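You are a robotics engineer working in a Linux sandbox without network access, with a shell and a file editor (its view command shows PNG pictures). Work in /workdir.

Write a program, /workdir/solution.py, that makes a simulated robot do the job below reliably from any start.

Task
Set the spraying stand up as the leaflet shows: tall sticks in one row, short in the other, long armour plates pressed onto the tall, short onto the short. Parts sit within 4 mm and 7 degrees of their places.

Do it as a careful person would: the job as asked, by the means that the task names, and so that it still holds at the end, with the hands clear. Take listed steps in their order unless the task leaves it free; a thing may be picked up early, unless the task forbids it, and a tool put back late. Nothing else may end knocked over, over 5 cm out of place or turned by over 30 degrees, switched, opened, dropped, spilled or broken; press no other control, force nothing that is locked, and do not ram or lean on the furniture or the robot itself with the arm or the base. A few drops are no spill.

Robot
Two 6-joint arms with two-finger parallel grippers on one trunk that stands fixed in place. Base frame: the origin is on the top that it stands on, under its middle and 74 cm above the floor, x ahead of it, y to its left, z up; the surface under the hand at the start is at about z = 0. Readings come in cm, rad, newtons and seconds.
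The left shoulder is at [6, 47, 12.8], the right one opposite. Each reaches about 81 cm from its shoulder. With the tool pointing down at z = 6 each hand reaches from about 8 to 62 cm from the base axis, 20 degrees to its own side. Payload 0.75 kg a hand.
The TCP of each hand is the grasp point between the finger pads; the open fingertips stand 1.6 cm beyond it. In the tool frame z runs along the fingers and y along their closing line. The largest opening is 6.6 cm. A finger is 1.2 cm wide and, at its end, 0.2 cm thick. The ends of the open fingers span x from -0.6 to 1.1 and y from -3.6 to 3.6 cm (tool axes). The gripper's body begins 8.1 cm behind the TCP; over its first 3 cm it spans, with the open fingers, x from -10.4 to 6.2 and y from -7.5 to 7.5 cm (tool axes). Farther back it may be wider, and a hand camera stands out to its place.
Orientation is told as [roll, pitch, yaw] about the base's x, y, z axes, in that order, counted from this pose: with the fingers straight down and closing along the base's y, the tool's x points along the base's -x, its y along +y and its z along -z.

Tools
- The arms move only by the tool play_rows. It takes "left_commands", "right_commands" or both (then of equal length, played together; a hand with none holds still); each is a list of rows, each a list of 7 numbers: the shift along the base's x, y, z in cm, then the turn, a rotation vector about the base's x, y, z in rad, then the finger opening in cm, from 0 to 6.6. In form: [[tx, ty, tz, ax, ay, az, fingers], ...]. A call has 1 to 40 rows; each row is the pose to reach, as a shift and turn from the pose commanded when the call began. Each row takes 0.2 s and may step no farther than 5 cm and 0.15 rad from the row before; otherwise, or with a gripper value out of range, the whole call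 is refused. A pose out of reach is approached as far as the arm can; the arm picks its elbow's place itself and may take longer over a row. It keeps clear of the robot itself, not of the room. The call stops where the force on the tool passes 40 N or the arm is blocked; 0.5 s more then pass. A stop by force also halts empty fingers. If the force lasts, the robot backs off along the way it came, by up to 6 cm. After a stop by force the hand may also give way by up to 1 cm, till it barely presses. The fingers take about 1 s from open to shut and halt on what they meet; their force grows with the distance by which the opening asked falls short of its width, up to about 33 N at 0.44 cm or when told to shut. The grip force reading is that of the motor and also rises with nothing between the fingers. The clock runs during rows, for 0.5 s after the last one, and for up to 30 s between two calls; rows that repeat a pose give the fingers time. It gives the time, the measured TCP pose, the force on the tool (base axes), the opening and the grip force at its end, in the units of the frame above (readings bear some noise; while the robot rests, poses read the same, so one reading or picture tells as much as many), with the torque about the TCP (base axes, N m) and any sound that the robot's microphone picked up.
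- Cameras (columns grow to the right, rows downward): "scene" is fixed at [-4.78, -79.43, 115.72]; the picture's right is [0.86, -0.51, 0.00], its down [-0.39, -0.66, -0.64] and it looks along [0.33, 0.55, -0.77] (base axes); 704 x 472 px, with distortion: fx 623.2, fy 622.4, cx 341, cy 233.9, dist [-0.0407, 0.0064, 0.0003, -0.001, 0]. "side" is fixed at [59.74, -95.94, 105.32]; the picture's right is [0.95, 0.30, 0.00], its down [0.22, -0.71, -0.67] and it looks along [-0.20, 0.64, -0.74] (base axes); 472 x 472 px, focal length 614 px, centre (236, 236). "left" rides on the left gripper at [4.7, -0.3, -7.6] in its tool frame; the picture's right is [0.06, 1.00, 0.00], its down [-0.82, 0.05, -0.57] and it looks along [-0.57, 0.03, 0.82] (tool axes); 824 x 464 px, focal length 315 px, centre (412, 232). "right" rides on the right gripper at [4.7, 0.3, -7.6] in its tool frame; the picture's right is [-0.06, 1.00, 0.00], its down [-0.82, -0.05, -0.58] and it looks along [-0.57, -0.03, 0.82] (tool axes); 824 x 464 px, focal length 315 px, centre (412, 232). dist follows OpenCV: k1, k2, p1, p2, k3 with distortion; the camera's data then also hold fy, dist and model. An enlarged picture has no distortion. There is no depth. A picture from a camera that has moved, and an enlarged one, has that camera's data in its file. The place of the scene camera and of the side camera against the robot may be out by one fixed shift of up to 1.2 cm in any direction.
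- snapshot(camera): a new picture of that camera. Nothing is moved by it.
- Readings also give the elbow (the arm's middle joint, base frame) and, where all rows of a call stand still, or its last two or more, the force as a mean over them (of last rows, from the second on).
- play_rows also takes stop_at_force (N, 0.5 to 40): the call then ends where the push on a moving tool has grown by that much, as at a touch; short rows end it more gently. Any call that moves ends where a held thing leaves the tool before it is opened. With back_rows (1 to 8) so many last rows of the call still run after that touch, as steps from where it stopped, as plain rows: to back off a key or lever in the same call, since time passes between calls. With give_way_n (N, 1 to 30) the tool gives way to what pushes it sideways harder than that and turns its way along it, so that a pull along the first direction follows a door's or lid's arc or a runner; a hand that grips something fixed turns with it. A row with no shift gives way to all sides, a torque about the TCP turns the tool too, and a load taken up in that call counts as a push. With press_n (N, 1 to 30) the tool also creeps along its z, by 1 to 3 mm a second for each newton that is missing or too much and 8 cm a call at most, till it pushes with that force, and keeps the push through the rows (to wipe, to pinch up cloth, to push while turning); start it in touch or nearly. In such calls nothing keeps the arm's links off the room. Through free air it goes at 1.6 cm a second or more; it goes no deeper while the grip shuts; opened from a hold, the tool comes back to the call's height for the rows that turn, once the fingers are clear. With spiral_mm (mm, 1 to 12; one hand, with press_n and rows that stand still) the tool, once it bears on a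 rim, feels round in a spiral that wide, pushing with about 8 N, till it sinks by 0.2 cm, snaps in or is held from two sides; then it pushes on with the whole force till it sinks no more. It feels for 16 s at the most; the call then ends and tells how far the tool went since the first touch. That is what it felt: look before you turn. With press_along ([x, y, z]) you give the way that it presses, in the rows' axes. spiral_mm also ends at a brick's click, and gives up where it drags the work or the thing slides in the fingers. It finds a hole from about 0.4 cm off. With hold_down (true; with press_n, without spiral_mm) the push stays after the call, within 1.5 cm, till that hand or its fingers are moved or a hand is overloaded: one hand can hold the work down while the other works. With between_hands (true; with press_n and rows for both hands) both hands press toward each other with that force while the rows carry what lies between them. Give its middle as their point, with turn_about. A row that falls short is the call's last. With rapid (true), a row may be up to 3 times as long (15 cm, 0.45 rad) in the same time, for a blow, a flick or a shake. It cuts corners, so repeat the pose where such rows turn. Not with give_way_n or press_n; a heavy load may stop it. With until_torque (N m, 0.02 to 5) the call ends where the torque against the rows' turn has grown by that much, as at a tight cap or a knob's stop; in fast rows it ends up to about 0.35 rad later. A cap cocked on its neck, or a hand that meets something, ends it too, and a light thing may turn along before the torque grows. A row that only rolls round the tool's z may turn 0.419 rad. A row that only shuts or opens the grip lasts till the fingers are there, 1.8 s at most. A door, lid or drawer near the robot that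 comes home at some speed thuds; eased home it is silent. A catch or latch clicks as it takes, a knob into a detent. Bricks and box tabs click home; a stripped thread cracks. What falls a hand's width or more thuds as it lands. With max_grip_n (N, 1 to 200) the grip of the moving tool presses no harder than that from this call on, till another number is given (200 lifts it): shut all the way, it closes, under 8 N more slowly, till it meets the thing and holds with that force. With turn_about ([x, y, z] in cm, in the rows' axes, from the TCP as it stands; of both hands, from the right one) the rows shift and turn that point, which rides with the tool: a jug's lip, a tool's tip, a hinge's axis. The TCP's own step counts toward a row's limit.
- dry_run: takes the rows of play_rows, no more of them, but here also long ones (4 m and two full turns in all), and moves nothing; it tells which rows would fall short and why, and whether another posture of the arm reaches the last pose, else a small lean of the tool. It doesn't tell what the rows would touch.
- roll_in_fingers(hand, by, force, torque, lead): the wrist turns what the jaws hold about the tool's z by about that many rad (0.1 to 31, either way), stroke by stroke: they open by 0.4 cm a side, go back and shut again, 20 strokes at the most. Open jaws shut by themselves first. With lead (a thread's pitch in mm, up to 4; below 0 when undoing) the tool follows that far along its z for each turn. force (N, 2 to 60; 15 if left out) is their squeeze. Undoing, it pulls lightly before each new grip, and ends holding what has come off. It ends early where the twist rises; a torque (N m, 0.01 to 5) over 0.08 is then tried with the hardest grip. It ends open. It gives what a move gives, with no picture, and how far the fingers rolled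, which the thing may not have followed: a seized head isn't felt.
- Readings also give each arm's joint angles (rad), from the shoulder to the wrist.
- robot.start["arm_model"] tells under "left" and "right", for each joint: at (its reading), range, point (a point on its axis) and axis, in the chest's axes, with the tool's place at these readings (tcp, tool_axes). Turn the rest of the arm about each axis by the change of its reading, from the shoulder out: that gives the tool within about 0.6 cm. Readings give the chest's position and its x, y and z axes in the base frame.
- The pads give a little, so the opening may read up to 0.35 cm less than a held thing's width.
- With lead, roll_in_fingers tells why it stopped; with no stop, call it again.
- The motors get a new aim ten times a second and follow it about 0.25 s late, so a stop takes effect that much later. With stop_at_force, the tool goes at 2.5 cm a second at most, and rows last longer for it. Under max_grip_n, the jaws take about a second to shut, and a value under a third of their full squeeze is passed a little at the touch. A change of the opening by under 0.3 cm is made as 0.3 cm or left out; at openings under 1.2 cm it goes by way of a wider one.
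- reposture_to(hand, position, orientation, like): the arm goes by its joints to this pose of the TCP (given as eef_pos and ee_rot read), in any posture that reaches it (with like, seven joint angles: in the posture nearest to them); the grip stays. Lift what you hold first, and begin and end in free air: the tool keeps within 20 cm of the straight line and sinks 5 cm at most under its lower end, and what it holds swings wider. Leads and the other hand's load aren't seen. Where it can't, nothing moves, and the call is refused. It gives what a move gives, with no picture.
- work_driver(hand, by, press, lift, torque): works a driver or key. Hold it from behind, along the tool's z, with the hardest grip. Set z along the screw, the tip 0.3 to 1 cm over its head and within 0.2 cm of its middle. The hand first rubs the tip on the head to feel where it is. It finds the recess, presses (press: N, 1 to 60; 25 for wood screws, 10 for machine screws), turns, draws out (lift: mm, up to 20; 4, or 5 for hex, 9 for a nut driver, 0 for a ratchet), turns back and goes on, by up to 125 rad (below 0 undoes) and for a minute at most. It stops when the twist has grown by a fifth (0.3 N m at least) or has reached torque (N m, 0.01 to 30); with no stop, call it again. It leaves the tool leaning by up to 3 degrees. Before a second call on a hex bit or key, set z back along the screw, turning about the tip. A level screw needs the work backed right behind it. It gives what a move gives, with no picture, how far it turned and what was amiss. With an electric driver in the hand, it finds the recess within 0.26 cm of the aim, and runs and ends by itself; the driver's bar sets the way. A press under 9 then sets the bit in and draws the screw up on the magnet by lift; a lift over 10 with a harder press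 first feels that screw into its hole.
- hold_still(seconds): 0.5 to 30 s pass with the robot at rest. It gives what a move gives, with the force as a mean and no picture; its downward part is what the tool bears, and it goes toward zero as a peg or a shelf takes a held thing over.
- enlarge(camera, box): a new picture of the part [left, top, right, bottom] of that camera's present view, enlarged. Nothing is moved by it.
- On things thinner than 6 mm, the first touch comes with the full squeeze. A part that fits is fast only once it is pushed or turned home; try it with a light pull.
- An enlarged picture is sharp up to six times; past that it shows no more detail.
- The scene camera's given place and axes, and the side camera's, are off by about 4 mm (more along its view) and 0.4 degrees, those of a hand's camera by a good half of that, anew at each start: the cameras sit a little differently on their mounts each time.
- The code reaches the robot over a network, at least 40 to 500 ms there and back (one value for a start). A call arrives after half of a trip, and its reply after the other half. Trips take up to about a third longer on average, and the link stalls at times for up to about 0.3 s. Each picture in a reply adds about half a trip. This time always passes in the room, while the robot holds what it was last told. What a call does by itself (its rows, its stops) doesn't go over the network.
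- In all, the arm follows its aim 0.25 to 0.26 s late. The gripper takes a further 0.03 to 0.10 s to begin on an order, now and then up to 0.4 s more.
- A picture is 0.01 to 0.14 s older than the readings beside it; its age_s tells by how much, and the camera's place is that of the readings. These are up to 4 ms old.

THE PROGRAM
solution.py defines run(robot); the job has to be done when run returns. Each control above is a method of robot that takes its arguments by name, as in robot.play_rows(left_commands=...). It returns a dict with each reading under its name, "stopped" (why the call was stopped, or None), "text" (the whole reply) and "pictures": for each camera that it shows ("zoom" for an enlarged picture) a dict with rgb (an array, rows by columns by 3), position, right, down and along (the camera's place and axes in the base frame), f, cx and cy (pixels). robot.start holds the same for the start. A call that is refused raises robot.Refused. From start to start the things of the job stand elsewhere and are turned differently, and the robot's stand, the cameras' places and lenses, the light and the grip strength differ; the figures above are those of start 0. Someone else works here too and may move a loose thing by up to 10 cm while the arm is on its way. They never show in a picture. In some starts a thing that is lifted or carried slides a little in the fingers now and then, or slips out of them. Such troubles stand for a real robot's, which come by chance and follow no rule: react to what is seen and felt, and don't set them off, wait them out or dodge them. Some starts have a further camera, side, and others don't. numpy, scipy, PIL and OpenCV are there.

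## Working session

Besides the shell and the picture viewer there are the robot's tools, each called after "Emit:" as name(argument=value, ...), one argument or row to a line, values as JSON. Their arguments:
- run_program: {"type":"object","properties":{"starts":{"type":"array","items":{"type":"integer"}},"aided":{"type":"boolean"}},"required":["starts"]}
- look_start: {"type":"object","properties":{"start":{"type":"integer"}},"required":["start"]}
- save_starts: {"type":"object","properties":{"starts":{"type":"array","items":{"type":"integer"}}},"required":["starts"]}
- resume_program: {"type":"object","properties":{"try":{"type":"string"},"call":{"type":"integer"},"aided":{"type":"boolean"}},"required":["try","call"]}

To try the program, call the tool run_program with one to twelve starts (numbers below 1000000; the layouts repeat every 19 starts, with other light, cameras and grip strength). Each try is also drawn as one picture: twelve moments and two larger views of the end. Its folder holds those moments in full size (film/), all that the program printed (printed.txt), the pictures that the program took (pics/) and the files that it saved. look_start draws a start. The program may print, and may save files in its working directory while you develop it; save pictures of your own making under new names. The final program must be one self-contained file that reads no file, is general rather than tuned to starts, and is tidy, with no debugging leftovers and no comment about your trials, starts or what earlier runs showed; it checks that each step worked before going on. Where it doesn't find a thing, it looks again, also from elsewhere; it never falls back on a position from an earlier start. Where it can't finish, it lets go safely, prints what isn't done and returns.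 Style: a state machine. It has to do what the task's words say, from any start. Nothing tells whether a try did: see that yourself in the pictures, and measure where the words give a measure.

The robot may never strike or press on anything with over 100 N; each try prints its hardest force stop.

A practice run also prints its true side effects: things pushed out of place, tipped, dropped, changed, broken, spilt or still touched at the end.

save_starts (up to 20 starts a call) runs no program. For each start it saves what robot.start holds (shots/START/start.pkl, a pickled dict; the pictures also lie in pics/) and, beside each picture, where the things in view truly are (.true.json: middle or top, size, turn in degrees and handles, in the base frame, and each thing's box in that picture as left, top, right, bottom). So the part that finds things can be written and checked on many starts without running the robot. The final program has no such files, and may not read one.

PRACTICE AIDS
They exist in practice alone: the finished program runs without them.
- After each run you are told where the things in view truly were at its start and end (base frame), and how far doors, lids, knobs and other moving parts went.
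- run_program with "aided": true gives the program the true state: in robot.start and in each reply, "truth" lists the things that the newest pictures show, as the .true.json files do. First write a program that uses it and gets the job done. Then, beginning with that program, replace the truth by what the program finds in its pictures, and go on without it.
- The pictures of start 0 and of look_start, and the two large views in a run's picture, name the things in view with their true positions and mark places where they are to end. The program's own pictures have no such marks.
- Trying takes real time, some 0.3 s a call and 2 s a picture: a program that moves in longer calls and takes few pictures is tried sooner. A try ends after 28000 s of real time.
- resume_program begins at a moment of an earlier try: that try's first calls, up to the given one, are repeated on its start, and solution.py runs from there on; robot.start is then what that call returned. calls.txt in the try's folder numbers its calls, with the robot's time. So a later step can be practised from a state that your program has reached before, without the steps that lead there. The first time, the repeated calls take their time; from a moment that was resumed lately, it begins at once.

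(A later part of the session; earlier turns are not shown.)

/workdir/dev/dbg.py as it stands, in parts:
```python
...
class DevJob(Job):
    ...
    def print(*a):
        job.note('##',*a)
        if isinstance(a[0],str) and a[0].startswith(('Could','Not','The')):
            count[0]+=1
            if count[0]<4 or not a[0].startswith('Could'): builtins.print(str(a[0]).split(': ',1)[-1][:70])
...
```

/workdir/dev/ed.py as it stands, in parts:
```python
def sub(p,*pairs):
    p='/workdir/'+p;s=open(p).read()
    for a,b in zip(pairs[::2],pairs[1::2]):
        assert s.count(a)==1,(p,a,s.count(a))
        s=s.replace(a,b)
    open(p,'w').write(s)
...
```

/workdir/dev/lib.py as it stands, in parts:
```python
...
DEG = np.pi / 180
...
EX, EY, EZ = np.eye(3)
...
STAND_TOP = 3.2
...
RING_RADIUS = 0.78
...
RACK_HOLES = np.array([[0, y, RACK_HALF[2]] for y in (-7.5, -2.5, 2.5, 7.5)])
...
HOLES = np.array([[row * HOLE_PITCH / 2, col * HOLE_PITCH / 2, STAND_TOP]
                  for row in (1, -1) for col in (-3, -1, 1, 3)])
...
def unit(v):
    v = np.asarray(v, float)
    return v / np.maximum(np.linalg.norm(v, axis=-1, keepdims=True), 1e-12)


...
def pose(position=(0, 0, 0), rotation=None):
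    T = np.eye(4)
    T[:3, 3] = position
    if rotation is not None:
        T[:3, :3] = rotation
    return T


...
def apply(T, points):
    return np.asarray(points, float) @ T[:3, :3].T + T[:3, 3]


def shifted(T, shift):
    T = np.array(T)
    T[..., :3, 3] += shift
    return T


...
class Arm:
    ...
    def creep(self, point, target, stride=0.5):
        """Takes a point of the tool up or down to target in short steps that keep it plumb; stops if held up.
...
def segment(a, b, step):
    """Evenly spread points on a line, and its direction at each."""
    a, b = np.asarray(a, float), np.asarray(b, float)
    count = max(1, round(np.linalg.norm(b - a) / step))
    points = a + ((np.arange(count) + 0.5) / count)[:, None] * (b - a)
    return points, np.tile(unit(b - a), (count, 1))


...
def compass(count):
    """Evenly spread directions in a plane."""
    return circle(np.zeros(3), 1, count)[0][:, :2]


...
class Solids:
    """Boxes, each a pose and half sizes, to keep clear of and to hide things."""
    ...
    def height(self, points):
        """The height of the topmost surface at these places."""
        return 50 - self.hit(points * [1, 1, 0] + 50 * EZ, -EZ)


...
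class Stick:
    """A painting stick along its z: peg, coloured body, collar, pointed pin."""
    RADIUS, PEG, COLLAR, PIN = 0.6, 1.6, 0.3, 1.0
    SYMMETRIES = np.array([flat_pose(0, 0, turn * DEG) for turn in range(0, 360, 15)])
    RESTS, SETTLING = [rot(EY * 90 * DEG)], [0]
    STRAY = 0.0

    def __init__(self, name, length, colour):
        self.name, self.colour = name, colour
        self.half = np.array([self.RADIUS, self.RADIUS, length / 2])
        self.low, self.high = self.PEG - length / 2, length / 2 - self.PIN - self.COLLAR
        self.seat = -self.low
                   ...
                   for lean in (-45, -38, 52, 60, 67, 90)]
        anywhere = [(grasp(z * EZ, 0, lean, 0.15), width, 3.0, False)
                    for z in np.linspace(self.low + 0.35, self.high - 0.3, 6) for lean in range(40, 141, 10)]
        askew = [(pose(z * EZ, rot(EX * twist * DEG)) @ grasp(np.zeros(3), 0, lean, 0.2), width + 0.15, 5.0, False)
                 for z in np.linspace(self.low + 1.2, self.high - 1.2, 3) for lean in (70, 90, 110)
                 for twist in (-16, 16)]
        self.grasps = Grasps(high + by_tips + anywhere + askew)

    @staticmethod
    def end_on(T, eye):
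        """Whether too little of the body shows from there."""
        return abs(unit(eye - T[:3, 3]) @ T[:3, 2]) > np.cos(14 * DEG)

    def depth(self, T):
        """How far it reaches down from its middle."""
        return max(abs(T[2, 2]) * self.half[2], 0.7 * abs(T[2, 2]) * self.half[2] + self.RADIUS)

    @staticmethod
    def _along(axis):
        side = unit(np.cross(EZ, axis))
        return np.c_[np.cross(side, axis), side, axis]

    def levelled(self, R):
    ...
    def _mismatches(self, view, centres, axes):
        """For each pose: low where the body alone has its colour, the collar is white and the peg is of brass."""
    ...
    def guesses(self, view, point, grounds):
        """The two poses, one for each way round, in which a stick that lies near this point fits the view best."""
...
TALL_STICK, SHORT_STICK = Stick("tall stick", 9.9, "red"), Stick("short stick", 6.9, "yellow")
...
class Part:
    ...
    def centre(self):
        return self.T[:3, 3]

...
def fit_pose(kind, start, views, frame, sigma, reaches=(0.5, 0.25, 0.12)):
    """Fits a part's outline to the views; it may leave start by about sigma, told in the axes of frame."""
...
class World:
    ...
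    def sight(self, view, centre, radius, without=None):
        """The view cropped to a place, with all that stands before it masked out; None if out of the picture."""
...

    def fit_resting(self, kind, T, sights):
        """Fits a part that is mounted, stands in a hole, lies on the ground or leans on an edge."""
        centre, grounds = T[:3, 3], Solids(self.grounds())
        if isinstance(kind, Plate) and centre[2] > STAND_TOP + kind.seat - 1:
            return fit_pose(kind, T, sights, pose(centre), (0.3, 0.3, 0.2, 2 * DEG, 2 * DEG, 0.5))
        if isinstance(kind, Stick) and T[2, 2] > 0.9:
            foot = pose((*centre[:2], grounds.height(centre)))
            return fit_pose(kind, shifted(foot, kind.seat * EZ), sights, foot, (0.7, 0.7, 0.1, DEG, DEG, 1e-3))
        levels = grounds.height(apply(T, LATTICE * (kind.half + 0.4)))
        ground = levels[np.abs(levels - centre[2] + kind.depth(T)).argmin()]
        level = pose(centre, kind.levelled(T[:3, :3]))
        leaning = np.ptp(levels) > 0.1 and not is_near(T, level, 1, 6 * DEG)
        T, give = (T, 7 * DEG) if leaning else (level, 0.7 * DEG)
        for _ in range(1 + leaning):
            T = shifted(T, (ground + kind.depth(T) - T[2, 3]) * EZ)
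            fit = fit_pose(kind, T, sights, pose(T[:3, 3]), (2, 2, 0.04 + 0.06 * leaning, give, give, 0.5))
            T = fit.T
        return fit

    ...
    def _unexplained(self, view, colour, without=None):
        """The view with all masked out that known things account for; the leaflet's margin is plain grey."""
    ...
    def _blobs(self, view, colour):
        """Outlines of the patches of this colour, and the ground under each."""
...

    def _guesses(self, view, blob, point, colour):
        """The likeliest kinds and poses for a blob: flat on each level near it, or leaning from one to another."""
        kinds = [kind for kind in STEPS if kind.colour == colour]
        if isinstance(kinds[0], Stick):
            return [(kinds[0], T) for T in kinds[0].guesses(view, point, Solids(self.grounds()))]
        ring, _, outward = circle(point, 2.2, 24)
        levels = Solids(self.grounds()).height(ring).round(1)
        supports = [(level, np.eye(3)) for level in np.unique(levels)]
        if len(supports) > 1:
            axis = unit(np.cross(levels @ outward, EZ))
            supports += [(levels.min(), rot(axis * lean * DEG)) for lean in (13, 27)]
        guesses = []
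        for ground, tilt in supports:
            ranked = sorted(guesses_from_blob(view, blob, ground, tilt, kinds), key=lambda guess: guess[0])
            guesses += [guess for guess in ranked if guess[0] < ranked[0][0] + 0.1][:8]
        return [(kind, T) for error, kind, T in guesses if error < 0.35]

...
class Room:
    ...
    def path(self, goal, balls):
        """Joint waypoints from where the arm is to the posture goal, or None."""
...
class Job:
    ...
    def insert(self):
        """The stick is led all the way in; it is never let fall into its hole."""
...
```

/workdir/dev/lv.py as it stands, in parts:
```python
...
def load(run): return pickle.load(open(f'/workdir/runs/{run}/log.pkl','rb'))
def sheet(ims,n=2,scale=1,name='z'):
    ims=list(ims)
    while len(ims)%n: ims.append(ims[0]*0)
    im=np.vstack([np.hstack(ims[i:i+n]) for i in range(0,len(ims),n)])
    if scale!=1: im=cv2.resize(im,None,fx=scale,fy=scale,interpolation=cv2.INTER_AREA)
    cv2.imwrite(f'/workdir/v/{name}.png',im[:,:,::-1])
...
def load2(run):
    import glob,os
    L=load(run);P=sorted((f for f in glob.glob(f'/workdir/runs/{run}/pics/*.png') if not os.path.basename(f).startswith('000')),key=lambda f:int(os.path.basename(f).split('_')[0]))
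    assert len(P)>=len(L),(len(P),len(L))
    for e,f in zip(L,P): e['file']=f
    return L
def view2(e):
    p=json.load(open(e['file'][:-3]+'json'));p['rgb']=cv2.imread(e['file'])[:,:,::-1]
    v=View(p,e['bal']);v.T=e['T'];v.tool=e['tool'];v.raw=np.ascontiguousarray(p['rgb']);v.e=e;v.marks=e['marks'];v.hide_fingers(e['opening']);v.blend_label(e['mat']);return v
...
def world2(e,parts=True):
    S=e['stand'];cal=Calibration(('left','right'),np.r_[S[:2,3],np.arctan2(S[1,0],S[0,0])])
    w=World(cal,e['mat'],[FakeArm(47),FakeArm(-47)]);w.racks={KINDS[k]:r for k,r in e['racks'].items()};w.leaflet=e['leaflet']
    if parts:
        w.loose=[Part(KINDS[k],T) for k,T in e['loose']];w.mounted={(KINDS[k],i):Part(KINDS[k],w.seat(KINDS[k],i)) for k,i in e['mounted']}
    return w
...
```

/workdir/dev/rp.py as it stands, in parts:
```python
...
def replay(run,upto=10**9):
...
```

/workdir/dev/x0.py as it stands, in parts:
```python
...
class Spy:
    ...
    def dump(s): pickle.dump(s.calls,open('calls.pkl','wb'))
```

```bash
cd /workdir/runs; for r in 020_start42 021_start42 022_start42 023_start42 025_start42 026_start29 027_start42 039_start126 040_start126; do echo "#### $r $(wc -l < $r/solution.py) calls $(wc -l < $r/calls.txt)"; tail -14 $r/solution.py | cut -c1-200 | grep -v '^$' | tail -7; echo "-- printed"; head -c 500 $r/printed.txt; echo; done; ls ../dev | tr '\n' ' '
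```

```text
#### 020_start42 16 calls 323
        r=robot.play_rows(right_commands=[list(p-cur[0])+[0.0] for p in P]);cur[0]=P[-1]
        st,p=state(r);J=max(abs((a['yaw']-b['yaw']+180)%360-180) for a,b in list(zip(st,prev[0]))[1:]);prev[0]=st
        return f"{p['centre'][2]-11.2:.1f}/{r['right_force'][2]:.0f}"+(f' J{J:.0f}' if J else '')+(' '+r['heard'] if r.get('heard') else '')
    print('fine',' | '.join(go(f) for f in np.arange(0.1,1.35,0.1)))
    for side in [(0,0),(0,0),(0.2,0),(-0.2,0),(0,0.2),(0,-0.2),(0,0),(0,0)]:
        print(side,go(0.5,-0.3,-0.6,-0.6),go(-0.3,0,0,side=side),go(0.5,1,1,side=side),go(1.16,1.33,1.33,side=side))
    print([(t['centre'],t['tilt']) for t in prev[0]])
-- printed
fine 0.4/1 | 0.2/2 | 0.1/2 | 0.1/5 | 0.1/4 | 0.1/7 | 0.1/12 | 0.1/10 | 0.1/12 | 0.1/13 | 0.1/14 | 0.1/15 | 0.1/17
(0, 0) 0.4/-3 0.4/2 0.1/12 0.0/19
(0, 0) 0.7/-2 0.6/2 0.1/15 0.1/15
(0.2, 0) 0.8/-2 0.6/3 0.1/14 0.0/18
(-0.2, 0) 0.4/-3 0.1/4 0.1/12 0.1/18
(0, 0.2) 0.8/-3 0.6/2 0.1/15 0.0/18
(0, -0.2) 0.4/-3 0.1/1 0.1/12 0.1/17
(0, 0) 0.8/-3 0.5/0 0.1/15 0.0/17
(0, 0) 0.6/-2 0.4/0 0.1/11 0.0/18
[([44.2, -13.1, 6.4], 1), ([44.2, -7.7, 6.5], 0), ([44.1, -2.2, 6.5], 0), ([44.1, 3.2, 6.5], 0)]

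#### 021_start42 12 calls 281
        T=r['truth'];st=sorted([t for t in T if t['name'].startswith('tall')],key=lambda t:t['centre'][1])
        p=max([t for t in T if 'plate' in t['name']],key=lambda t:t['centre'][2]);return st,p
    prev[0]=state(robot.start)[0]
    for k in K:
        r=robot.play_rows(**k)
        st,p=state(r);J=max(abs((a['yaw']-b['yaw']+180)%360-180) for a,b in list(zip(st,prev[0]))[1:]);prev[0]=st
        print(r['t'],r['right_eef_pos'],r['right_force'],J,r.get('heard',''))
-- printed
530.8 [44.2, -13.47, 12.68] [4.5, 2.6, 13.4] 0.0 
532.0 [44.2, -13.45, 12.66] [2.9, 2.2, 17.4] 0.0 
533.2 [44.15, -13.51, 12.56] [-2.4, -1.5, 15.7] 0.0 snap

#### 022_start42 19 calls 388
        if J>3 or r.get('heard'): print(len(log),fr[-1],np.round(side,2),J,p['centre'],p['tilt'],st[0]['tilt'],r['right_force'],r.get('heard',''))
        return 'snap' in str(r.get('heard',''))
    for n in range(200):
        side=np.r_[g.normal(0,0.15,2),0,g.normal(0,0.025,3)]
        if go(0,-0.55,-0.55,side=side) or go(0,0.7,0.7,side=side): break
    pickle.dump(log,open('log.pkl','wb'))
    print(n,time.time()-t0,[(t['centre'],t['tilt']) for t in prev[0]])
-- printed
Traceback (most recent call last):
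  File "solution.py", line 17, in run
    if go(0,-0.55,-0.55,side=side) or go(0,0.7,0.7,side=side): break
       ~~^^^^^^^^^^^^^^^^^^^^^^^^^
  File "solution.py", line 10, in go
    r=robot.play_rows(right_commands=[list(p-cur[0])+[0.0] for p in P
#### 023_start42 24 calls 694
        aim=hole+g.uniform(-0.2,0.2,2)
        P=P.copy();P[:2]+=0.8*(aim-p[:2]);P[2]=0.55;p=go(P,'near')
        if np.linalg.norm(p[:2]-hole)>0.3: continue
        P=P.copy();P[2]=-0.9;go(P,'down')
    except StopIteration: pass
    finally: pickle.dump(log,open('log.pkl','wb'))
    print(n,sum(l[0]=='down' for l in log),time.time()-t0,[(t['centre'],t['tilt']) for t in prev[0]])
-- printed
149 116 1394.336548089981 [([44.4, -12.9, 6.5], 1), ([44.3, -7.6, 6.5], 0), ([44.2, 3.2, 6.5], 0), ([44.2, -2.2, 6.5], 0)]

#### 025_start42 2 calls 280
def run(robot):
    print([(t['centre'],t['yaw']) for t in robot.start['truth'] if 'tall' in t['name']],robot.start['right_eef_pos'])
-- printed
[([44.2, -13.1, 6.4], 176.0), ([44.2, -7.6, 6.5], -150.0), ([52.7, 3.7, 1.2], -20.0), ([39.4, -6.0, 3.8], 148.0)] [44.22, -13.55, 12.64]

#### 026_start29 11 calls 292
        print(tag,r['t'],r['right_eef_pos'],r['right_opening'],p['centre'],p['tilt'],' '.join(f"{t['centre'][2]}/{t['tilt']}/{t['yaw']:.0f}" for t in st),r.get('heard',''))
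    show('start',robot.start)
    for k in range(5):
        show('still',robot.play_rows(right_commands=[[0]*7]))
        if k==0: robot.snapshot(camera='right');robot.enlarge(camera='right',box=[312,200,512,400])
    for k in range(6):
        show('down',robot.play_rows(right_commands=[[0,0,-0.1,0,0,0,0]]))
-- printed
start 591.2 [43.93, -2.47, 12.87] 1.73 [44.1, -2.4, 11.5] 5 6.5/1/-154 6.4/0/65 6.5/0/-97 6.5/2/-114 
still 592.1 [43.95, -2.49, 12.9] 1.73 [44.1, -2.4, 11.6] 5 6.5/3/-22 6.7/4/-130 6.5/2/-116 6.5/2/-112 
still 593.7 [44.02, -2.57, 12.94] 1.73 [44.2, -2.5, 11.6] 5 6.5/2/60 6.5/1/-21 6.5/2/-144 6.5/1/-115 
still 594.6 [44.01, -2.58, 12.94] 1.73 [44.2, -2.5, 11.6] 5 6.5/0/58 6.5/0/-18 6.5/0/-142 6.5/1/-116 
still 595.6 [44.0, -2.58, 12.96] 1.73 [44.2, -2.5, 11.6] 5 6.5/0/58 6.5/0/-18 6.5/0/-142 6.
#### 027_start42 9 calls 282
    def show(tag,r):
        T=r['truth'];st=[t for t in T if t['name'].startswith('tall')];p=min([t for t in T if 'plate' in t['name']],key=lambda t:np.linalg.norm(np.subtract(t['centre'],r['right_eef_pos'])))
        print(tag,r['t'],r['right_eef_pos'],r['right_force'],p['centre'],p['tilt'],' '.join(f"{t['centre'][2]}/{t['tilt']}/{t['yaw']:.0f}" for t in st),r.get('heard',''))
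    show('start',robot.start)
    V=np.array([-0.083,-0.065,-0.56,-0.009,0.007,0.001,0])
    show('push',robot.play_rows(right_commands=[list(V*4)]))
    for k in range(2): show('still',robot.play_rows(right_commands=[[0]*7]))
-- printed
start 530.8 [44.15, -13.56, 12.66] [2.5, 0.8, 13.4] [44.1, -13.2, 11.3] 2 6.5/1/177 6.5/0/137 6.5/0/-7 6.5/0/18 
push 531.6 [44.22, -13.54, 12.46] [0.4, -0.9, 26.2] [44.2, -13.2, 11.1] 2 6.4/1/176 6.5/0/-104 13.6/74/146 6.5/2/121 snap
still 532.4 [44.2, -13.54, 12.33] [0.0, -0.5, 24.6] [44.2, -13.2, 11.1] 2 6.4/1/177 6.8/5/-127 1.4/90/118 6.5/3/178 
still 533.2 [44.19, -13.54, 12.18] [0.4, -0.7, 22.2] [44.2, -13.2, 11.2] 1 6.4/1/177 3.8/90/-154 1.4/90/118 6.5/1/-22 

#### 039_start126 6 calls 364
def run(robot):
    s = robot.start
    print(s.get("left_eef_pos"), s.get("left_force"), s.get("left_opening"), s.get("heard"))
    for t in s.get("truth") or []:
        if "short" in t["name"] and t["centre"][2] > 3:
            print(t["name"][-5:], t["centre"], t["tilt"], t["yaw"])
-- printed
[34.06, 2.87, 9.56] [-1.5, 1.4, 11.2] 1.68 None
stick [33.4, 6.4, 5.7] 33 -65.0
stick [33.8, 2.6, 4.9] 1 136.0
stick [33.8, -8.2, 5.0] 0 133.0
stick [33.8, -2.8, 5.0] 0 -61.0
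plate [34.1, 3.1, 9.0] 7 90.0

#### 040_start126 6 calls 368
def run(robot):
    s = robot.start
    print(s.get("left_eef_pos"), s.get("left_force"), s.get("left_opening"), s.get("heard"))
    for t in s.get("truth") or []:
        if "short" in t["name"] and t["centre"][2] > 3:
            print(t["name"][-5:], t["centre"], t["tilt"], t["yaw"])
-- printed
[34.04, 2.94, 9.48] [0.3, -1.0, 22.1] 1.68 None
stick [33.3, 6.1, 5.5] 40 -59.0
stick [33.8, 2.6, 4.9] 1 136.0
stick [33.8, -8.2, 5.0] 0 133.0
stick [33.8, -2.8, 5.0] 0 -61.0
plate [34.1, 3.2, 9.0] 8 91.0

a1.py a10.py a11.py a12.py a13.py a14.py a15.py a16.py a17.py a18.py a19.py a2.py a20.py a21.py a22.py a3.py a4.py a5.py a6.py a7.py a8.py a9.py b1.py b2.py b3.py b4.py b5.py b6.py b7.py base.py build.sh c1.py c10.py c11.py c12.py c13.py c2.py c3.py c4.py c5.py c6.py c7.py c8.py c9.py d1.py d2.py d3.py d4.py d5.py d6.py d7.py dbg.py e1.py e2.py e3.py e4.py e5.py e6.py e7.py e8.py ed.py ed1.py ed2.py f1.py f2.py f3.py f4.py f5.py f6.py f7.py fault.py fault2.py fault3.py g1.py g2.py g3.py g4.py g5.py g6.py g7.py g8.py g9.py h1.py h2.py i1.py j1.py j2.py k1.py k10.py k11.py k2.py k3.py k4.py k5.py k6.py k7.py k8.py k9.py lib.py lv.py m1.py m2.py mkj.py n1.py n2.py n3.py n4.py n5.py n6.py n6b.py n7.py n8.py p30.py p31.py p32.py p33.py p34.py p35.py p36.py p37.py p38.py p39.py p40.py p41.py q1.py q2.py q3.py q4.py q5.py q6.py r1.py r2.py r3.py r4.py r5.py r6.py r7.py rp.py s1.py s2.py s3.py s4.py s5.py s6.py s7.py s8.py sh1.py sh2.py sheet.py stop.py t1.py t2.py t3.py t4.py t5.py t6.py t7.py tap.py u1.py u2.py u3.py u4.py u5.py u6.py u7.py unused.py ut.py w1.py w2.py w3.py w4.py w5.py w6.py w7.py w8.py x0.py x1.py x1r.py x2r.py x3r.py x_self.py xj1.py xj2.py xj3.py xj4.py xj5.py xj6.py xj7.py xj8.py zz.py 
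```

```bash
cd /workdir; sed -n 110,205p src/50_things.py; grep -n "^def \|^class " src/50_things.py src/30_view.py; sed -n '/^def fit_pose/,/^def [a-z_]*(/p' src/50_things.py | head -60; sed -n '/^class Part/,/^class Place/p' src/50_things.py
```

```text
            outward = rot(EZ * angle) @ EX
            points, tangents = segment(self.low * EZ, self.high * EZ, 0.3)
            pieces.append((points + self.RADIUS * outward, tangents, np.tile(outward, (len(points), 1))))
        for z, end in ((self.low, -1), (self.high, 1)):
            far_side = end < 0 and eye[2] < z
            outward = rot(np.outer(heading + np.pi * far_side + np.linspace(-1, 1, 7), EZ)) @ EX
            pieces.append((z * EZ + self.RADIUS * outward, np.cross(EZ, outward), np.tile(end * EZ, (7, 1))))
        return stacked(pieces)

    def presence(self, view, T):
        """How much of the body's visible length shows its colour, in the middle or beside a gleam."""
        core, across = self.core(T), np.outer((-0.42, 0, 0.42), unit(np.cross(T[:3, 2], T[:3, 3] - view.eye)))
        visible = view.shows(core)
        return view.colour_at(self.colour, core + across[:, None]).max(0) @ visible / max(visible.sum(), 1)

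    def shows_in(self, view, T):
        return self.presence(view, T) > 0.45

    def _mismatches(self, view, centres, axes):
        """For each pose: low where the body alone has its colour, the collar is white and the peg is of brass."""
        body = np.linspace(self.low + 0.25, self.high - 0.25, 9)
        probes = np.array([(z, y, 1) for z in body for y in (-0.35, 0.35)]
                          + [(z, y, 0) for z in body for y in (-0.9, 0.9)]
                          + [(z, y, 0) for z in (self.low - 0.5, self.low - 1, self.high + 0.4, self.high + 0.8)
                             for y in (-0.48, 0.48)])
        across = unit(np.cross(axes, centres - view.eye))
        points = centres[:, None] + probes[:, :1] * axes[:, None] + probes[:, 1:2] * across[:, None]
        coloured = view.colour_at(self.colour, points)
        costs = np.where(probes[:, 2] > 0, 1 - 2 * coloured, coloured) * view.shows(points)
        collars = centres + (self.high + self.COLLAR / 2) * axes + self.RADIUS * np.cross(axes, across)
        pegs = centres[:, None] + (self.low - np.c_[[0.5, 0.9, 1.3]]) * axes[:, None]
        ends = 2 * view.colour_at("grey", collars) + view.colour_at("yellow", pegs).sum(1)
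        return (costs.sum(1) - ends) / (2 * len(body))

    def mismatch(self, view, T):
        return self._mismatches(view, T[None, :3, 3], T[None, :3, 2])[0]

    def _lying(self, places, grounds):
        """Middles and axes of sticks laid on the ground at these x, y and headings."""
        pitches = np.arange(-36, 37, 3)[:, None] * DEG
        spans = np.linspace(-1, 1, 15) * (self.half[2] - 0.1)
        z = spans / np.cos(pitches)
        radii = np.select([np.abs(z) > self.half[2], (z > self.low) & (z < self.high)], [-np.inf, self.RADIUS], 0.25)
        headings = rot(np.outer(places[:, 2], EZ)) @ EX
        floors = grounds.height(places[:, None] + spans[:, None] * headings[:, None])
        heights = (floors[:, None] + radii - spans * np.tan(pitches)).max(-1)
        pitch = pitches[(heights + 0.3 * np.abs(pitches.T)).argmin(1)]
        return np.c_[places[:, :2], heights.min(1)], np.cos(pitch) * headings + np.sin(pitch) * EZ

    def guesses(self, view, point, grounds):
        """The two poses, one for each way round, in which a stick that lies near this point fits the view best."""
        random = np.random.default_rng(0)
        places = point * [1, 1, 0] + random.uniform(-1, 1, (3000, 3)) * (self.half[2], self.half[2], np.pi)
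        for spread in (0.6, 0.25, 0.1, 0):
            centres, axes = self._lying(places, grounds)
            order = np.argsort(self._mismatches(view, centres, axes))
            places = np.repeat(places[order[:12]], 40, 0) + random.normal(0, spread, (480, 3)) * (1, 1, 0.25)
            places[::2, 2] += np.pi
        other = order[np.argmax(axes[order] @ axes[order[0]] < 0)]
        return [pose(centres[k], self._along(axes[k])) for k in (order[0], other)]


class Plate:
    """An armour plate: a channel along its x, open towards -z, with a round socket in its middle."""
    WALL, SOCKET = 0.2, 0.66
    ATTITUDES = [rot(axis * angle * DEG) for axis, angle in
                 ((EX, 0), (EX, 90), (EX, -90), (EX, 180), (EY, 90), (EY, -90))]
    SYMMETRIES = np.array([flat_pose(0, 0, turn * DEG) for turn in (0, 180)])
    RESTS, SETTLING = ATTITUDES[:2], [0, -15 * DEG, 15 * DEG]
    STRAY = 0.6
    colour = "grey"

    def __init__(self, name, length, stick):
        self.name, self.stick = name, stick
        self.half = x, y, z = np.array([length / 2, 0.9, 0.65])
        self.seat = stick.seat + stick.high + stick.COLLAR + z
        self.hull = CORNERS * self.half
        self.balls = np.array([[a, b, 0, z] for a in np.linspace(0.5 - x, x - 0.5, 5) for b in (-0.35, 0.35)])
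        leans, depths = np.arange(-180, 180, 7.5), (0.45, 0.3, 0.15, -0.1)
        across = [(grasp(np.zeros(3), 0, lean, depth), 2 * y, 2 * (0.45 - depth), abs(lean) < 50 and depth > 0)
                  for lean in leans for depth in depths]
        endwise = [(grasp(np.zeros(3), 90, lean, depth), length, 2 * (0.45 - depth) + 0.8, False)
                   for lean in leans for depth in depths]
        flatwise = [(pose(rotation=side) @ grasp(np.zeros(3), 0, lean, depth), 2 * z, 1.4 - 2 * depth, False)
                    for side in self.ATTITUDES[1:3] for lean in leans[np.abs(leans) < 61] for depth in depths[:3:2]]
        self.grasps = Grasps(across + endwise + flatwise)
        t, inner, roof = self.WALL / 2, y - self.WALL, z - self.WALL
        self.pieces = Solids([(pose((0, 0, z - t)), (x, y, t)), (pose((0, y - t, 0)), (x, t, z)),
                              (pose((0, t - y, 0)), (x, t, z))]
                             + [(flat_pose(0, 0, turn * DEG), (0.95 * self.SOCKET, 0.25, z)) for turn in (0, 45, -45)])
        profile = np.array([[0, -y, z], [0, y, z], [0, y, -z], [0, inner, -z], [0, inner, roof],
                            [0, -inner, roof], [0, -inner, -z], [0, -y, -z]])
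        normals = np.cross(EX, unit(np.roll(profile, -1, 0) - profile))
        lines = [(profile[k] - x * EX, profile[k] + x * EX, normals[k] + normals[k - 1], k < 2, k not in (3, 6))
                 for k in (0, 1, 2, 3, 6, 7)]
        lines += [(profile[k] + end, profile[(k + 1) % 8] + end, normals[k] + unit(end), False, k in (0, 1, 7))
src/50_things.py:3:def enter_box(origin, rays, half):
src/50_things.py:11:class Solids:
src/50_things.py:40:def grasp(point, yaw, lean, depth):
src/50_things.py:46:class Grasps:
src/50_things.py:53:class Stick:
src/50_things.py:172:class Plate:
src/50_things.py:297:class Part:
src/50_things.py:319:class Place:
src/50_things.py:328:class Fit:
src/50_things.py:336:def closest_twin(kind, T, other):
src/50_things.py:342:def fit_pose(kind, start, views, frame, sigma, reaches=(0.5, 0.25, 0.12)):
src/50_things.py:371:def guesses_from_blob(view, blob, ground, tilt, kinds):
src/50_things.py:392:def find_rack(views, mat, kind):
src/50_things.py:410:def find_leaflet(views, mat):
src/30_view.py:8:def log_colours(rgb):
src/30_view.py:13:def white_balance(rgb):
src/30_view.py:22:def sample(image, pixels):
src/30_view.py:30:def grown(mask, pixels):
src/30_view.py:35:class View:
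src/30_view.py:197:def steepness(eye, points):
src/30_view.py:202:def robust_weights(residuals, scale):
src/30_view.py:206:def segment(a, b, step):
src/30_view.py:214:def circle(centre, radius, count):
src/30_view.py:221:def compass(count):
src/30_view.py:226:def stacked(pieces):
def fit_pose(kind, start, views, frame, sigma, reaches=(0.5, 0.25, 0.12)):
    """Fits a part's outline to the views; it may leave start by about sigma, told in the axes of frame."""
    R, step, T = frame[:3, :3], np.zeros(6), start
    seen = found = 0.0
    for reach in reaches:
        marks = []
        for view in views:
            local, tangents, outward = kind.outline(apply(inv(T), view.eye))
            use = view.shows(apply(T, local))
            scale = view.scale_at(T[:3, 3])
            hits, normals, pixels = view.trace(apply(T, local[use]), tangents[use] @ T[:3, :3].T,
                                               outward[use] @ T[:3, :3].T, kind.colour,
                                               max(2, round(reach * scale)), kind.STRAY)
            marks.append((view, local[use][hits], normals, pixels, scale, use))
        for narrowing in (0.7, 0.4, 0.3):
            information, pull = np.diag(1 / np.square(sigma)), -step / np.square(sigma)
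            for view, local, normals, pixels, scale, use in marks[::-1]:
                points = apply(T, local)
                misses = np.nan_to_num(np.sum((pixels - view.project(points)) * normals, 1), nan=99)
                G = np.nan_to_num(view.gradient(points, normals))
                A = np.c_[G @ R, np.cross(points - frame[:3, 3] - R @ step[:3], G) @ R]
                weighted = A.T * robust_weights(misses, max(narrowing * reach * scale, 1.5)) / (1 + 0.03 * scale) ** 2
                information, pull = information + weighted @ A, pull + weighted @ misses
                seen, found = use.mean(), np.sum(np.abs(misses) < 1 + 0.035 * scale) / max(use.sum(), 1)
            step = step + np.linalg.solve(information, pull)
            T = nudged(frame, step) @ inv(frame) @ start
    return Fit(kind, T, seen, found)


def guesses_from_blob(view, blob, ground, tilt, kinds):
class Part:
    kind: object
    T: np.ndarray
    sights: list = field(default_factory=list)
    failures: float = 0
    home: bool = False

    @property
    def centre(self):
        return self.T[:3, 3]

    @property
    def upright(self):
        return self.T[2, 2] > np.cos(45 * DEG)

    @property
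    def best_scale(self):
        """Pixels for each cm in the closest sight of it."""
        return max((sight.scale_at(self.centre) for sight in self.sights), default=0.0)


@dataclass(eq=False)
class Place:
```

```bash
cd /workdir/dev; time python rp.py 042_start154 | cut -c1-900
```

```text
[(4, 456), (6, 418), (10, 303), (13, 291), (15, 311), (18, 131), (22, 508), (24, 487), (28, 357), (31, 296), (33, 287), (36, 121), (40, 145), (43, 119), (51, 84), (55, 143), (58, 169), (61, 159), (65, 165), (71, 217), (73, 60), (76, 75), (83, 50), (85, 320), (88, 283), (90, 256), (95, 315), (97, 218), (99, 115), (107, 173), (110, 262), (112, 248), (115, 220), (121, 248), (123, 190), (126, 133), (135, 165), (137, 250), (139, 214), (143, 176), (147, 233), (149, 155), (152, 111), (158, 97), (162, 179), (166, 173), (168, 173), (173, 172), (186, 212), (191, 217), (193, 177), (200, 164), (202, 205), (206, 210), (213, 192), (222, 309), (225, 303), (227, 269), (232, 181), (234, 238), (240, 233), (243, 219), (246, 220), (254, 256), (256, 244), (260, 237), (265, 216), (275, 348), (278, 276), (281, 326), (285, 192), (287, 156), (290, 200), (292, 573), (294, 336), (298, 443), (303, 95), (307, 174), 
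real	0m22.299s
user	0m21.898s
sys	0m0.954s
```

```bash
cd /workdir/dev; python - <<'E'
from lv import *
C=pickle.load(open('/workdir/runs/041_start144/calls.pkl','rb'));last=None
for i in range(440,len(C)):
    s=[(t['centre'],t['tilt'],t['yaw']) for t in C[i][2].get('truth') or [] if 'short' in t['name'] and 'stick' in t['name'] and t['tilt']>5]
    if s and s!=last: print(i,s);last=s
L=load2('041_start144');print(L[-1]['stand'][:3,3],apply(L[-1]['stand'],HOLES),STAND_TOP,SHORT_STICK.half,TALL_STICK.half,RING_RADIUS)
ims=[]
for i in (128,131,136,148,149,150):
    e=L[i];im=cv2.imread(e['file'])[:,:,::-1].copy();cv2.putText(im,str(i)+e['state'],(5,20),0,0.7,(255,255,0),2);ims.append(im[:400,112:712])
sheet(ims,3,0.85,'z')
E
```

```text
[41.98  0.01  0.  ] [[44.62 -8.11  3.2 ]
 [44.66 -2.71  3.2 ]
 [44.7   2.69  3.2 ]
 [44.74  8.09  3.2 ]
 [39.22 -8.07  3.2 ]
 [39.26 -2.67  3.2 ]
 [39.3   2.73  3.2 ]
 [39.34  8.13  3.2 ]] 3.2 [0.6  0.6  3.45] [0.6  0.6  4.95] 0.78
```

View /workdir/v/z.png

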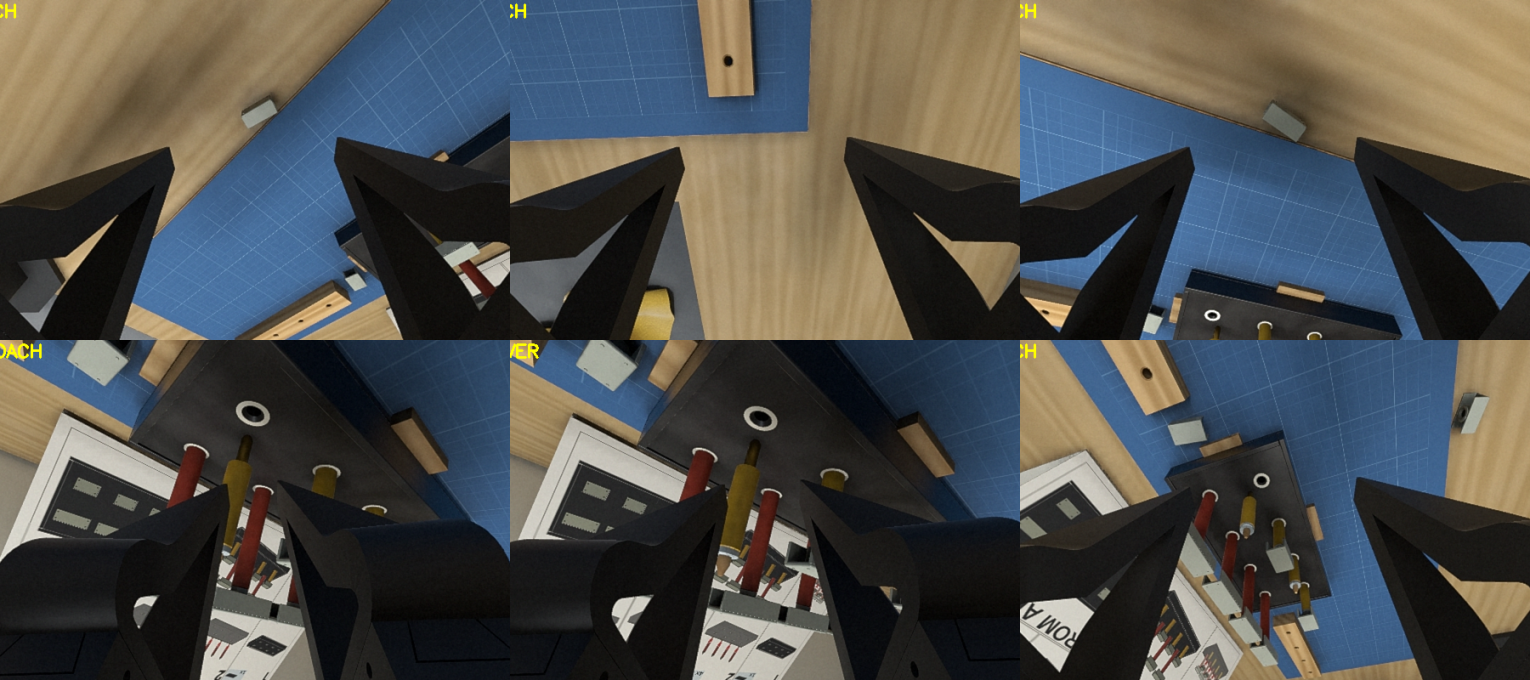

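```bash
cd /workdir/dev; cat t3.py | cut -c1-250; echo ----; cat t5.py | cut -c1-250; grep -n "upright\|\[2, 2\]" ../src/*.py | cut -c1-170; cat fault3.py | head -30; cat stop.py; cat ed.py
```

```text
from lv import *
import re,glob,os
# where do ejected sticks come to rest (mat frame)?
for d in sorted(sum((glob.glob(f'/workdir/runs/{p}_start*') for p in sys.argv[1].split(',')),[])):
    if not os.path.exists(d+'/calls.pkl') or not os.path.exists(d+'/trace.txt'): continue
    C=pickle.load(open(d+'/calls.pkl','rb'));L=pickle.load(open(d+'/log.pkl','rb'))
    if not L or not C[5][2].get('truth'): continue
    M=L[-1]['mat'];seen={};lf=L[-1]['leaflet']
    for i,(f,k,r) in enumerate(C):
        for t in r.get('truth') or []:
            if 'stick' in t['name'] and t['tilt']>45 and t['centre'][2]<4.5:
                key=(t['name'][0],*np.round(t['centre'],0));seen.setdefault(key,[0,t,i])[0]+=1
    out=[f"{t['name'][0]}{apply(inv(M),t['centre']).round(1).tolist()} y{t['yaw']:.0f} n{n}" for n,t,i in seen.values() if n>8]
    done=[l for l in open(d+'/printed.txt') if 'Not done' in l or 'set up' in l]
    if out: print(d[-11:],'OK' if done and 'set up' in done[-1] else 'no' if done else '??','leaf',None if lf is None else apply(inv(M),lf[:3,3])[:2].round(1),'mat',M[:2,3].round(0),'; '.join(out[:5]))
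----
from lv import *
import re,glob,collections,os
rows=[]
for d in sorted(sum((glob.glob(f'/workdir/runs/{p}_start*') for p in sys.argv[1].split(',')),[])):
    if not os.path.exists(d+'/calls.pkl') or not os.path.exists(d+'/trace.txt'): continue
    C=pickle.load(open(d+'/calls.pkl','rb'));L=pickle.load(open(d+'/log.pkl','rb'));stn=int(d.split('start')[-1])
    if not L or not C[5][2].get('truth'): continue
    ev=[(m[1],m[2],int(m[3]),int(m[4]),int(m[5])) for m in re.finditer(r'(?m)^(\w+)>(\w+) call (\d+)-(\d+) look (\d+)',open(d+'/trace.txt').read())]
    if not any(e[0]=='INSERT' for e in ev): continue
    S0=L[min(len(L)-1,30)]['stand'];H=apply(S0,HOLES)
    D=[]
    for f,k,r in C[::10]:
        for t in r.get('truth') or []:
            if 'stick' in t['name'] and t['centre'][2] in(6.5,5.0) and t['tilt']==0:
                x=np.array(t['centre'])[:2]-H[:,:2];x=x[np.linalg.norm(x,axis=1).argmin()]
                if np.linalg.norm(x)<2.3: D.append(x)
    if not D: continue
    H=H+np.r_[np.median(D,0),0]
    def sticks(i):
        out={}
        for t in C[i][2].get('truth') or []:
            if 'stick' in t['name'] and abs(t['centre'][2]-(6.5 if t['name'][0]=='t' else 5))<0.9:
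                x=np.linalg.norm(np.array(t['centre'])[:2]-H[:,:2],axis=1)
                if x.min()<0.9: out[int(x.argmin())]=t
        return out
    pf=True;info={};line=[]
    for st,nx,a,b,lk in ev:
        if st=='GRIP': pf=True
        if st not in('INSERT','TRY_ON','PRESS','RELEASE','TAP'): continue
        e=L[lk-1];b=min(b,len(C))
        if e['hold']: h=int(np.linalg.norm(apply(e['stand'],HOLES)[:,:2]-(e['tool']@e['hold'][1])[:2,3],axis=1).argmin())
        elif st not in('TAP','RELEASE'): continue
        prev=sticks(a-1);first=prev;J=0;gone=0;JJ=collections.Counter()
        for i in range(a,b):
            cur=sticks(i)
            for k,t in prev.items():
                if k==h: continue
                if k in cur: JJ[k]=max(JJ[k],abs((cur[k]['yaw']-t['yaw']+180)%360-180));J=max(J,JJ[k])
                elif sum('stick' in x['name'] for x in C[i][2]['truth'] or [])==8: gone+=1;JJ[k]=999
            prev=cur
        jolt=J>3 or gone>0
        if jolt and len(sys.argv)>3:
            pl=[np.array(t['centre']) for t in C[a-1][2]['truth'] if 'plate' in t['name'] and t['centre'][2]>8]
            print(d[-12:].replace('_start',' '),st[:3],h,' '.join(('p' if any(np.linalg.norm((p-H[k])[:2])<1 for p in pl) else 'T' if info.get(k,{}).get('touched') else 'f')+str(int(JJ[k])) for k in sorted(first) if k!=h))
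        if st=='INSERT' and nx=='RELEASE' and h in prev:
            w,arm=world3(e,stn);k=KINDS[e['hold'][0]];HT=e['hold'][1];arm.read(C[b-1][2]) if C[b-1][0]=='play_rows' else None
            pinch=apply(HT,apply(inv(HT),Hold.PADS[:3,3])*EZ)
            info[h]=dict(rtilt=prev[h]['tilt'],rdz=round(prev[h]['centre'][2]-(6.5 if k.name[0]=='t' else 5),1),lat=(apply(arm.tool,pinch)-apply(e['stand'],HOLES[h]))[:2],rarm=e['arm'],R=arm.tool[:3,:3],ryaw=prev[h]['yaw'],rF=C[b-1][2].get(e['arm']+'
        if st in('TRY_ON','PRESS') and h in first and h in info and not(st=='PRESS' and any(x[0]=='TRY_ON' for x in ev)):
            rows.append(dict(info[h],run=d[-12:],h=h,pf=pf,jolt=jolt,gone=gone,J=J,yaw=first[h]['yaw'],tilt=first[h]['tilt'],c=np.array(first[h]['centre'])-H[h],a=a,arm=e['arm'],nb=len(first)-1,syaw=np.degrees(np.arctan2(e['stand'][1,0],e['stand'][0,
            line.append(f"{'*' if jolt else ''}{'!'*gone}{'P' if pf else ''}{'' if info[h]['touched'] else 'S'}{h}")
            info[h]['touched']+=1;pf=False
        elif jolt: line.append(f"[{st} {h} J{J:.0f}{'!'*gone} @{a}]")
        if jolt:
            for k in info:
                if k!=h: info[k]['shaken']+=1
    if len(sys.argv)>2 and sys.argv[2] in d: print(d[-3:],' '.join(line))
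pickle.dump(rows,open('/workdir/v/t5.pkl','wb'))
../src/50_things.py:87:        return max(abs(T[2, 2]) * self.half[2], 0.7 * abs(T[2, 2]) * self.half[2] + self.RADIUS)
../src/50_things.py:231:        return float(T[2, 2] < 0.99) + float(T[2, 2] < -0.5) + 2.0 * (abs(T[2, 0]) > 0.7)
../src/50_things.py:309:    def upright(self):
../src/50_things.py:310:        return self.T[2, 2] > np.cos(45 * DEG)
../src/60_world.py:91:    def resting_places(self, kind, upright=False):
../src/60_world.py:96:                   for yaw in range(0, 180 if rest[2, 2] > 0.9 else 360, 30)]
../src/60_world.py:97:        places.sort(key=lambda place: place.T[2, 2] < 0.9)
../src/60_world.py:98:        return [place for place in places if place.T[2, 2] > 0.9 or not upright]
../src/60_world.py:163:        if isinstance(kind, Stick) and T[2, 2] > 0.9:
../src/60_world.py:179:        if fit.T[2, 3] > STAND_TOP + fit.kind.seat - 1 or (isinstance(fit.kind, Stick) and fit.T[2, 2] > 0.9):
../src/60_world.py:246:        if isinstance(part.kind, Plate) or not part.upright:
../src/80_hold.py:35:        return isinstance(self.kind, Stick) or (abs(self.T[1, 1]) > np.cos(7 * DEG) and self.T[2, 2] < -0.5
../src/90_job.py:212:                return Planner(world, kind, [part]).route(world.resting_places(kind, upright=True)) or now
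../src/90_job.py:235:        return next((part for part in self.world.loose if isinstance(part.kind, Stick) and not part.upright
../src/90_job.py:352:        if isinstance(part.kind, Stick) and part.upright:


class FaultJob(DevJob):
    """Practice only: lays a tall stick into the gutter behind the stand; it is needed last."""
    def __init__(s,robot):
        super().__init__(robot)
        s.g=np.random.default_rng(int(abs(robot.start['left_eef_pos'][0])*1000+abs(robot.start['right_eef_pos'][1])*100))
        s.phase=0;s.y=s.g.uniform(-7,7);s.x=s.g.uniform(15.5,16.2);s.tries=0
        s.STOP=lambda s: s.phase==3 and not s.world.open_places(TALL_STICK) and s.state is State.CHECK
    def target(s): return Place(s.world.mat@pose((s.x,s.y,1.45),rot(EX*90*DEG*s.way)))
    def step(s,state):
        w=s.world
        if s.phase==0 and state is State.CHOOSE:
            s.tries+=1
            parts=[p for p in w.loose if p.kind is TALL_STICK];parts=[p for p in parts if not p.upright] or parts
            legs=[]
            for s.way in (1,-1):
                leg=Planner(w,TALL_STICK,parts).route([s.target()])
                if leg: legs.append((leg.cost,s.way,leg))
            if legs and s.tries<6:
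                _,s.way,s.leg=min(legs,key=lambda l:l[0]);return State.APPROACH
            builtins.print('no gutter');return State.FINISH
        if s.phase==0 and state is State.RELEASE and np.linalg.norm(s.place.T[:3,3]-s.target().T[:3,3])<0.1:
            s.phase=1;s.note('## GUTTER')
        if s.phase==1 and state is State.CHOOSE:
            if len(w.open_places(TALL_STICK))==1:
                s.phase=3;s.note('## NEEDED',[(apply(inv(w.mat),t['centre']),t['tilt']) for t in s.robot.last['truth'] if 'tall' in t['name'] and t['tilt']>40])
                for p in w.loose: p.failures=0
            else:
                parts=[p for p in w.loose if p.kind is TALL_STICK and p.upright]
Job.MAX_TROUBLES=12
def sub(p,*pairs):
    p='/workdir/'+p;s=open(p).read()
    for a,b in zip(pairs[::2],pairs[1::2]):
        assert s.count(a)==1,(p,a,s.count(a))
        s=s.replace(a,b)
    open(p,'w').write(s)
def between(p,a,b,new):
    p='/workdir/'+p;s=open(p).read();i=s.index(a);j=s.index(b,i+1);open(p,'w').write(s[:i]+new+s[j:])
```

```bash
cd /workdir; cp dev/lib.py dev/lib_old.py; python - <<'E'
import sys;sys.path.insert(0,'dev')
from ed import *
sub('src/50_things.py',
'''    @staticmethod
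    def oddness(T):
        return 0.0

    def core(self, T):
        return apply(T, segment(self.low * EZ, self.high * EZ, 0.5)[0])
''',
'''    @staticmethod
    def oddness(T):
        return 2.0 * (T[2, 2] > STEEP)

    def core(self, T):
        return apply(T, segment(self.low * EZ, self.high * EZ, 0.5)[0])
''',
'''        return [pose(centres[k], self._along(axes[k])) for k in (order[0], other)]
''',
'''        return [pose(centres[k], self._along(axes[k])) for k in (order[0], other)]

    def _best_of(self, view, tips, axes):
        k = np.argmin(self._mismatches(view, tips + self.half[2] * axes, axes))
        side = unit(np.cross(axes[k], EX))
        return pose(tips[k] + self.half[2] * axes[k], np.c_[np.cross(side, axes[k]), side, axes[k]])

    def guess_on_peg(self, view, point, grounds):
        """The pose that fits best if the stick stands on its peg, between the camera and this point."""
        back = unit((view.eye - point) * [1, 1, 0])
        way = min(np.linalg.norm((view.eye - point)[:2]), 12.0)
        tips = point + np.mgrid[-0.6:way:0.15, -0.6:0.7:0.2].reshape(2, -1).T @ [back, np.cross(EZ, back)]
        tips[:, 2] = grounds.height(tips)
        return self._best_of(view, tips, np.tile(EZ, (len(tips), 1)))

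    def guess_aslant(self, view, holes):
        """The pose that fits best if the stick leans, with the tip of its peg caught in one of these holes."""
        axes = np.vstack([np.c_[np.sin(tilt) * compass(60), np.full(60, np.cos(tilt))]
                          for tilt in np.arange(12, 43, 3) * DEG])
        return self._best_of(view, np.vstack([hole - self.CAUGHT * axes for hole in holes]),
                             np.tile(axes, (len(holes), 1)))
''',
'''    RADIUS, PEG, COLLAR, PIN = 0.6, 1.6, 0.3, 1.0
''',
'''    RADIUS, PEG, COLLAR, PIN, CAUGHT = 0.6, 1.6, 0.3, 1.0, 0.6
''',
'''        return self.T[2, 2] > np.cos(45 * DEG)
''','''        return self.T[2, 2] > STEEP
''',
'''def enter_box(origin''','''STEEP = np.cos(45 * DEG)


def enter_box(origin''')
sub('src/60_world.py',
'''    def fit_resting(self, kind, T, sights):
        """Fits a part that is mounted, stands in a hole, lies on the ground or leans on an edge."""
''','''    def is_sunk(self, kind, T):
        """Whether this is a stick with its whole peg in a hole."""
        tip = apply(T, -kind.half * EZ)
        return isinstance(kind, Stick) and T[2, 2] > 0.99 and Solids(self.grounds()).height(tip) - tip[2] > 1.1

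    def fit_resting(self, kind, T, sights):
        """Fits a part that is mounted, stands or leans in a hole, stands or lies on the ground, or leans on an edge."""
''',
'''        if isinstance(kind, Stick) and T[2, 2] > 0.9:
            foot = pose((*centre[:2], grounds.height(centre)))
            return fit_pose(kind, shifted(foot, kind.seat * EZ), sights, foot, (0.7, 0.7, 0.1, DEG, DEG, 1e-3))
''','''        if isinstance(kind, Stick) and T[2, 2] > 0.99:
            foot = pose((*centre[:2], grounds.height(centre)))
            start = shifted(foot, (kind.seat if self.is_sunk(kind, T) else kind.half[2]) * EZ)
            return fit_pose(kind, start, sights, foot, (0.7, 0.7, 0.1, DEG, DEG, 1e-3))
        if isinstance(kind, Stick) and T[2, 2] > STEEP:
            rim = T @ pose((kind.CAUGHT - kind.half[2]) * EZ)
            return fit_pose(kind, T, sights, rim, (0.1, 0.1, 0.2, 5 * DEG, 5 * DEG, 1e-3))
''',
'''(isinstance(fit.kind, Stick) and fit.T[2, 2] > 0.9):''','''(isinstance(fit.kind, Stick) and fit.T[2, 2] > STEEP):''',
'''            return [(kinds[0], T) for T in kinds[0].guesses(view, point, Solids(self.grounds()))]
''','''            return [(kinds[0], T) for T in self._stick_guesses(view, point, kinds[0])]
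''',
'''    def _guesses(self, view, blob, point, colour):
''','''    def _stick_guesses(self, view, point, kind):
        """The likeliest poses of a stick that shows before this point: lying, on its peg, or aslant in a hole."""
        grounds, taken = Solids(self.grounds()), {hole for _, hole in self.mounted}
        holes = [hole for k, hole in enumerate(apply(self.calibration.stand, HOLES)) if k not in taken]
        holes += [hole for rack in self.racks.values() for hole in apply(rack, RACK_HOLES)]
        near = [hole for hole in holes
                if np.linalg.norm(np.cross(hole + kind.half * EZ - point, unit(view.eye - point))) < kind.half[2] + 1]
        aslant = [kind.guess_aslant(view, near)] if near else []
        return [*kind.guesses(view, point, grounds), kind.guess_on_peg(view, point, grounds), *aslant]

    def _guesses(self, view, blob, point, colour):
''',
'''        if isinstance(part.kind, Plate) or not part.upright:
            rest = self._unexplained(view, part.kind.colour, part)
            for blob, point in self._blobs(rest, part.kind.colour):
                if np.linalg.norm(point - part.centre) < 2:
''','''        if not self.is_sunk(part.kind, part.T):
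            rest = self._unexplained(view, part.kind.colour, part)
            for blob, point in self._blobs(rest, part.kind.colour):
                gap = point - part.centre
                steep = isinstance(part.kind, Stick) and part.upright
                if np.linalg.norm(np.cross(gap, unit(view.eye - point)) if steep else gap) < 2:
''')
sub('src/90_job.py','''        if isinstance(part.kind, Stick) and part.upright:
            arm.creep(''','''        if self.world.is_sunk(part.kind, part.T):
            arm.creep(''')
E
sed -n '/^def compass/,/^def stacked/p' src/30_view.py; dev/build.sh dev/dbg.py dev/stop.py; cd dev; cat > g10.py <<'E'
from lv import *
R=pickle.load(open('/workdir/runs/042_start154/replay.pkl','rb'))
E_={e['i']:e for e in R}
def W(e):
    e=dict(e,mounted=[('tall stick',k) for k in (0,2,3)]+[('long plate',k) for k in ((0,2,3) if e['i']>270 else (2,3))]);w=world2(e);return w
V={i:view2(E_[i]) for i in (275,281,292,298,337,351,357,359,372,376,392,398,400,402,404,410)}
w=W(E_[351]);hole=apply(w.calibration.stand,HOLES[1])
T=TALL_STICK.guess_aslant(V[351],[hole]);print(T[:3,3],T[:3,2])
S=[s for s in (w.sight(v,T[:3,3],6) for v in V.values()) if s is not None]
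for _ in range(3):
    f=fit_pose(TALL_STICK,T,S,T@pose(-4.3*EZ),(0.3,0.3,0.5,5*DEG,5*DEG,1e-3));T=f.T
    tip=apply(T,-4.95*EZ);print(T[:3,3],T[:3,2],np.degrees(np.arccos(T[2,2])),'tip',tip-hole,f.found)
pickle.dump(T,open('/workdir/v/T154.pkl','wb'))
E
python g10.py
```

```text
def compass(count):
    """Evenly spread directions in a plane."""
    return circle(np.zeros(3), 1, count)[0][:, :2]


def stacked(pieces):
[42.11 -6.52  7.17] [-0.37  0.17  0.91]
[41.82 -6.47  7.28] [-0.4   0.17  0.9 ] 25.933517160213242 tip [ 0.1  -0.05 -0.37] 0.9487179487179487
[41.82 -6.47  7.28] [-0.4   0.17  0.9 ] 25.933804403264485 tip [ 0.1  -0.05 -0.37] 0.9487179487179487
[41.82 -6.47  7.28] [-0.4   0.17  0.9 ] 25.935679355525565 tip [ 0.1  -0.05 -0.37] 0.9487179487179487
```

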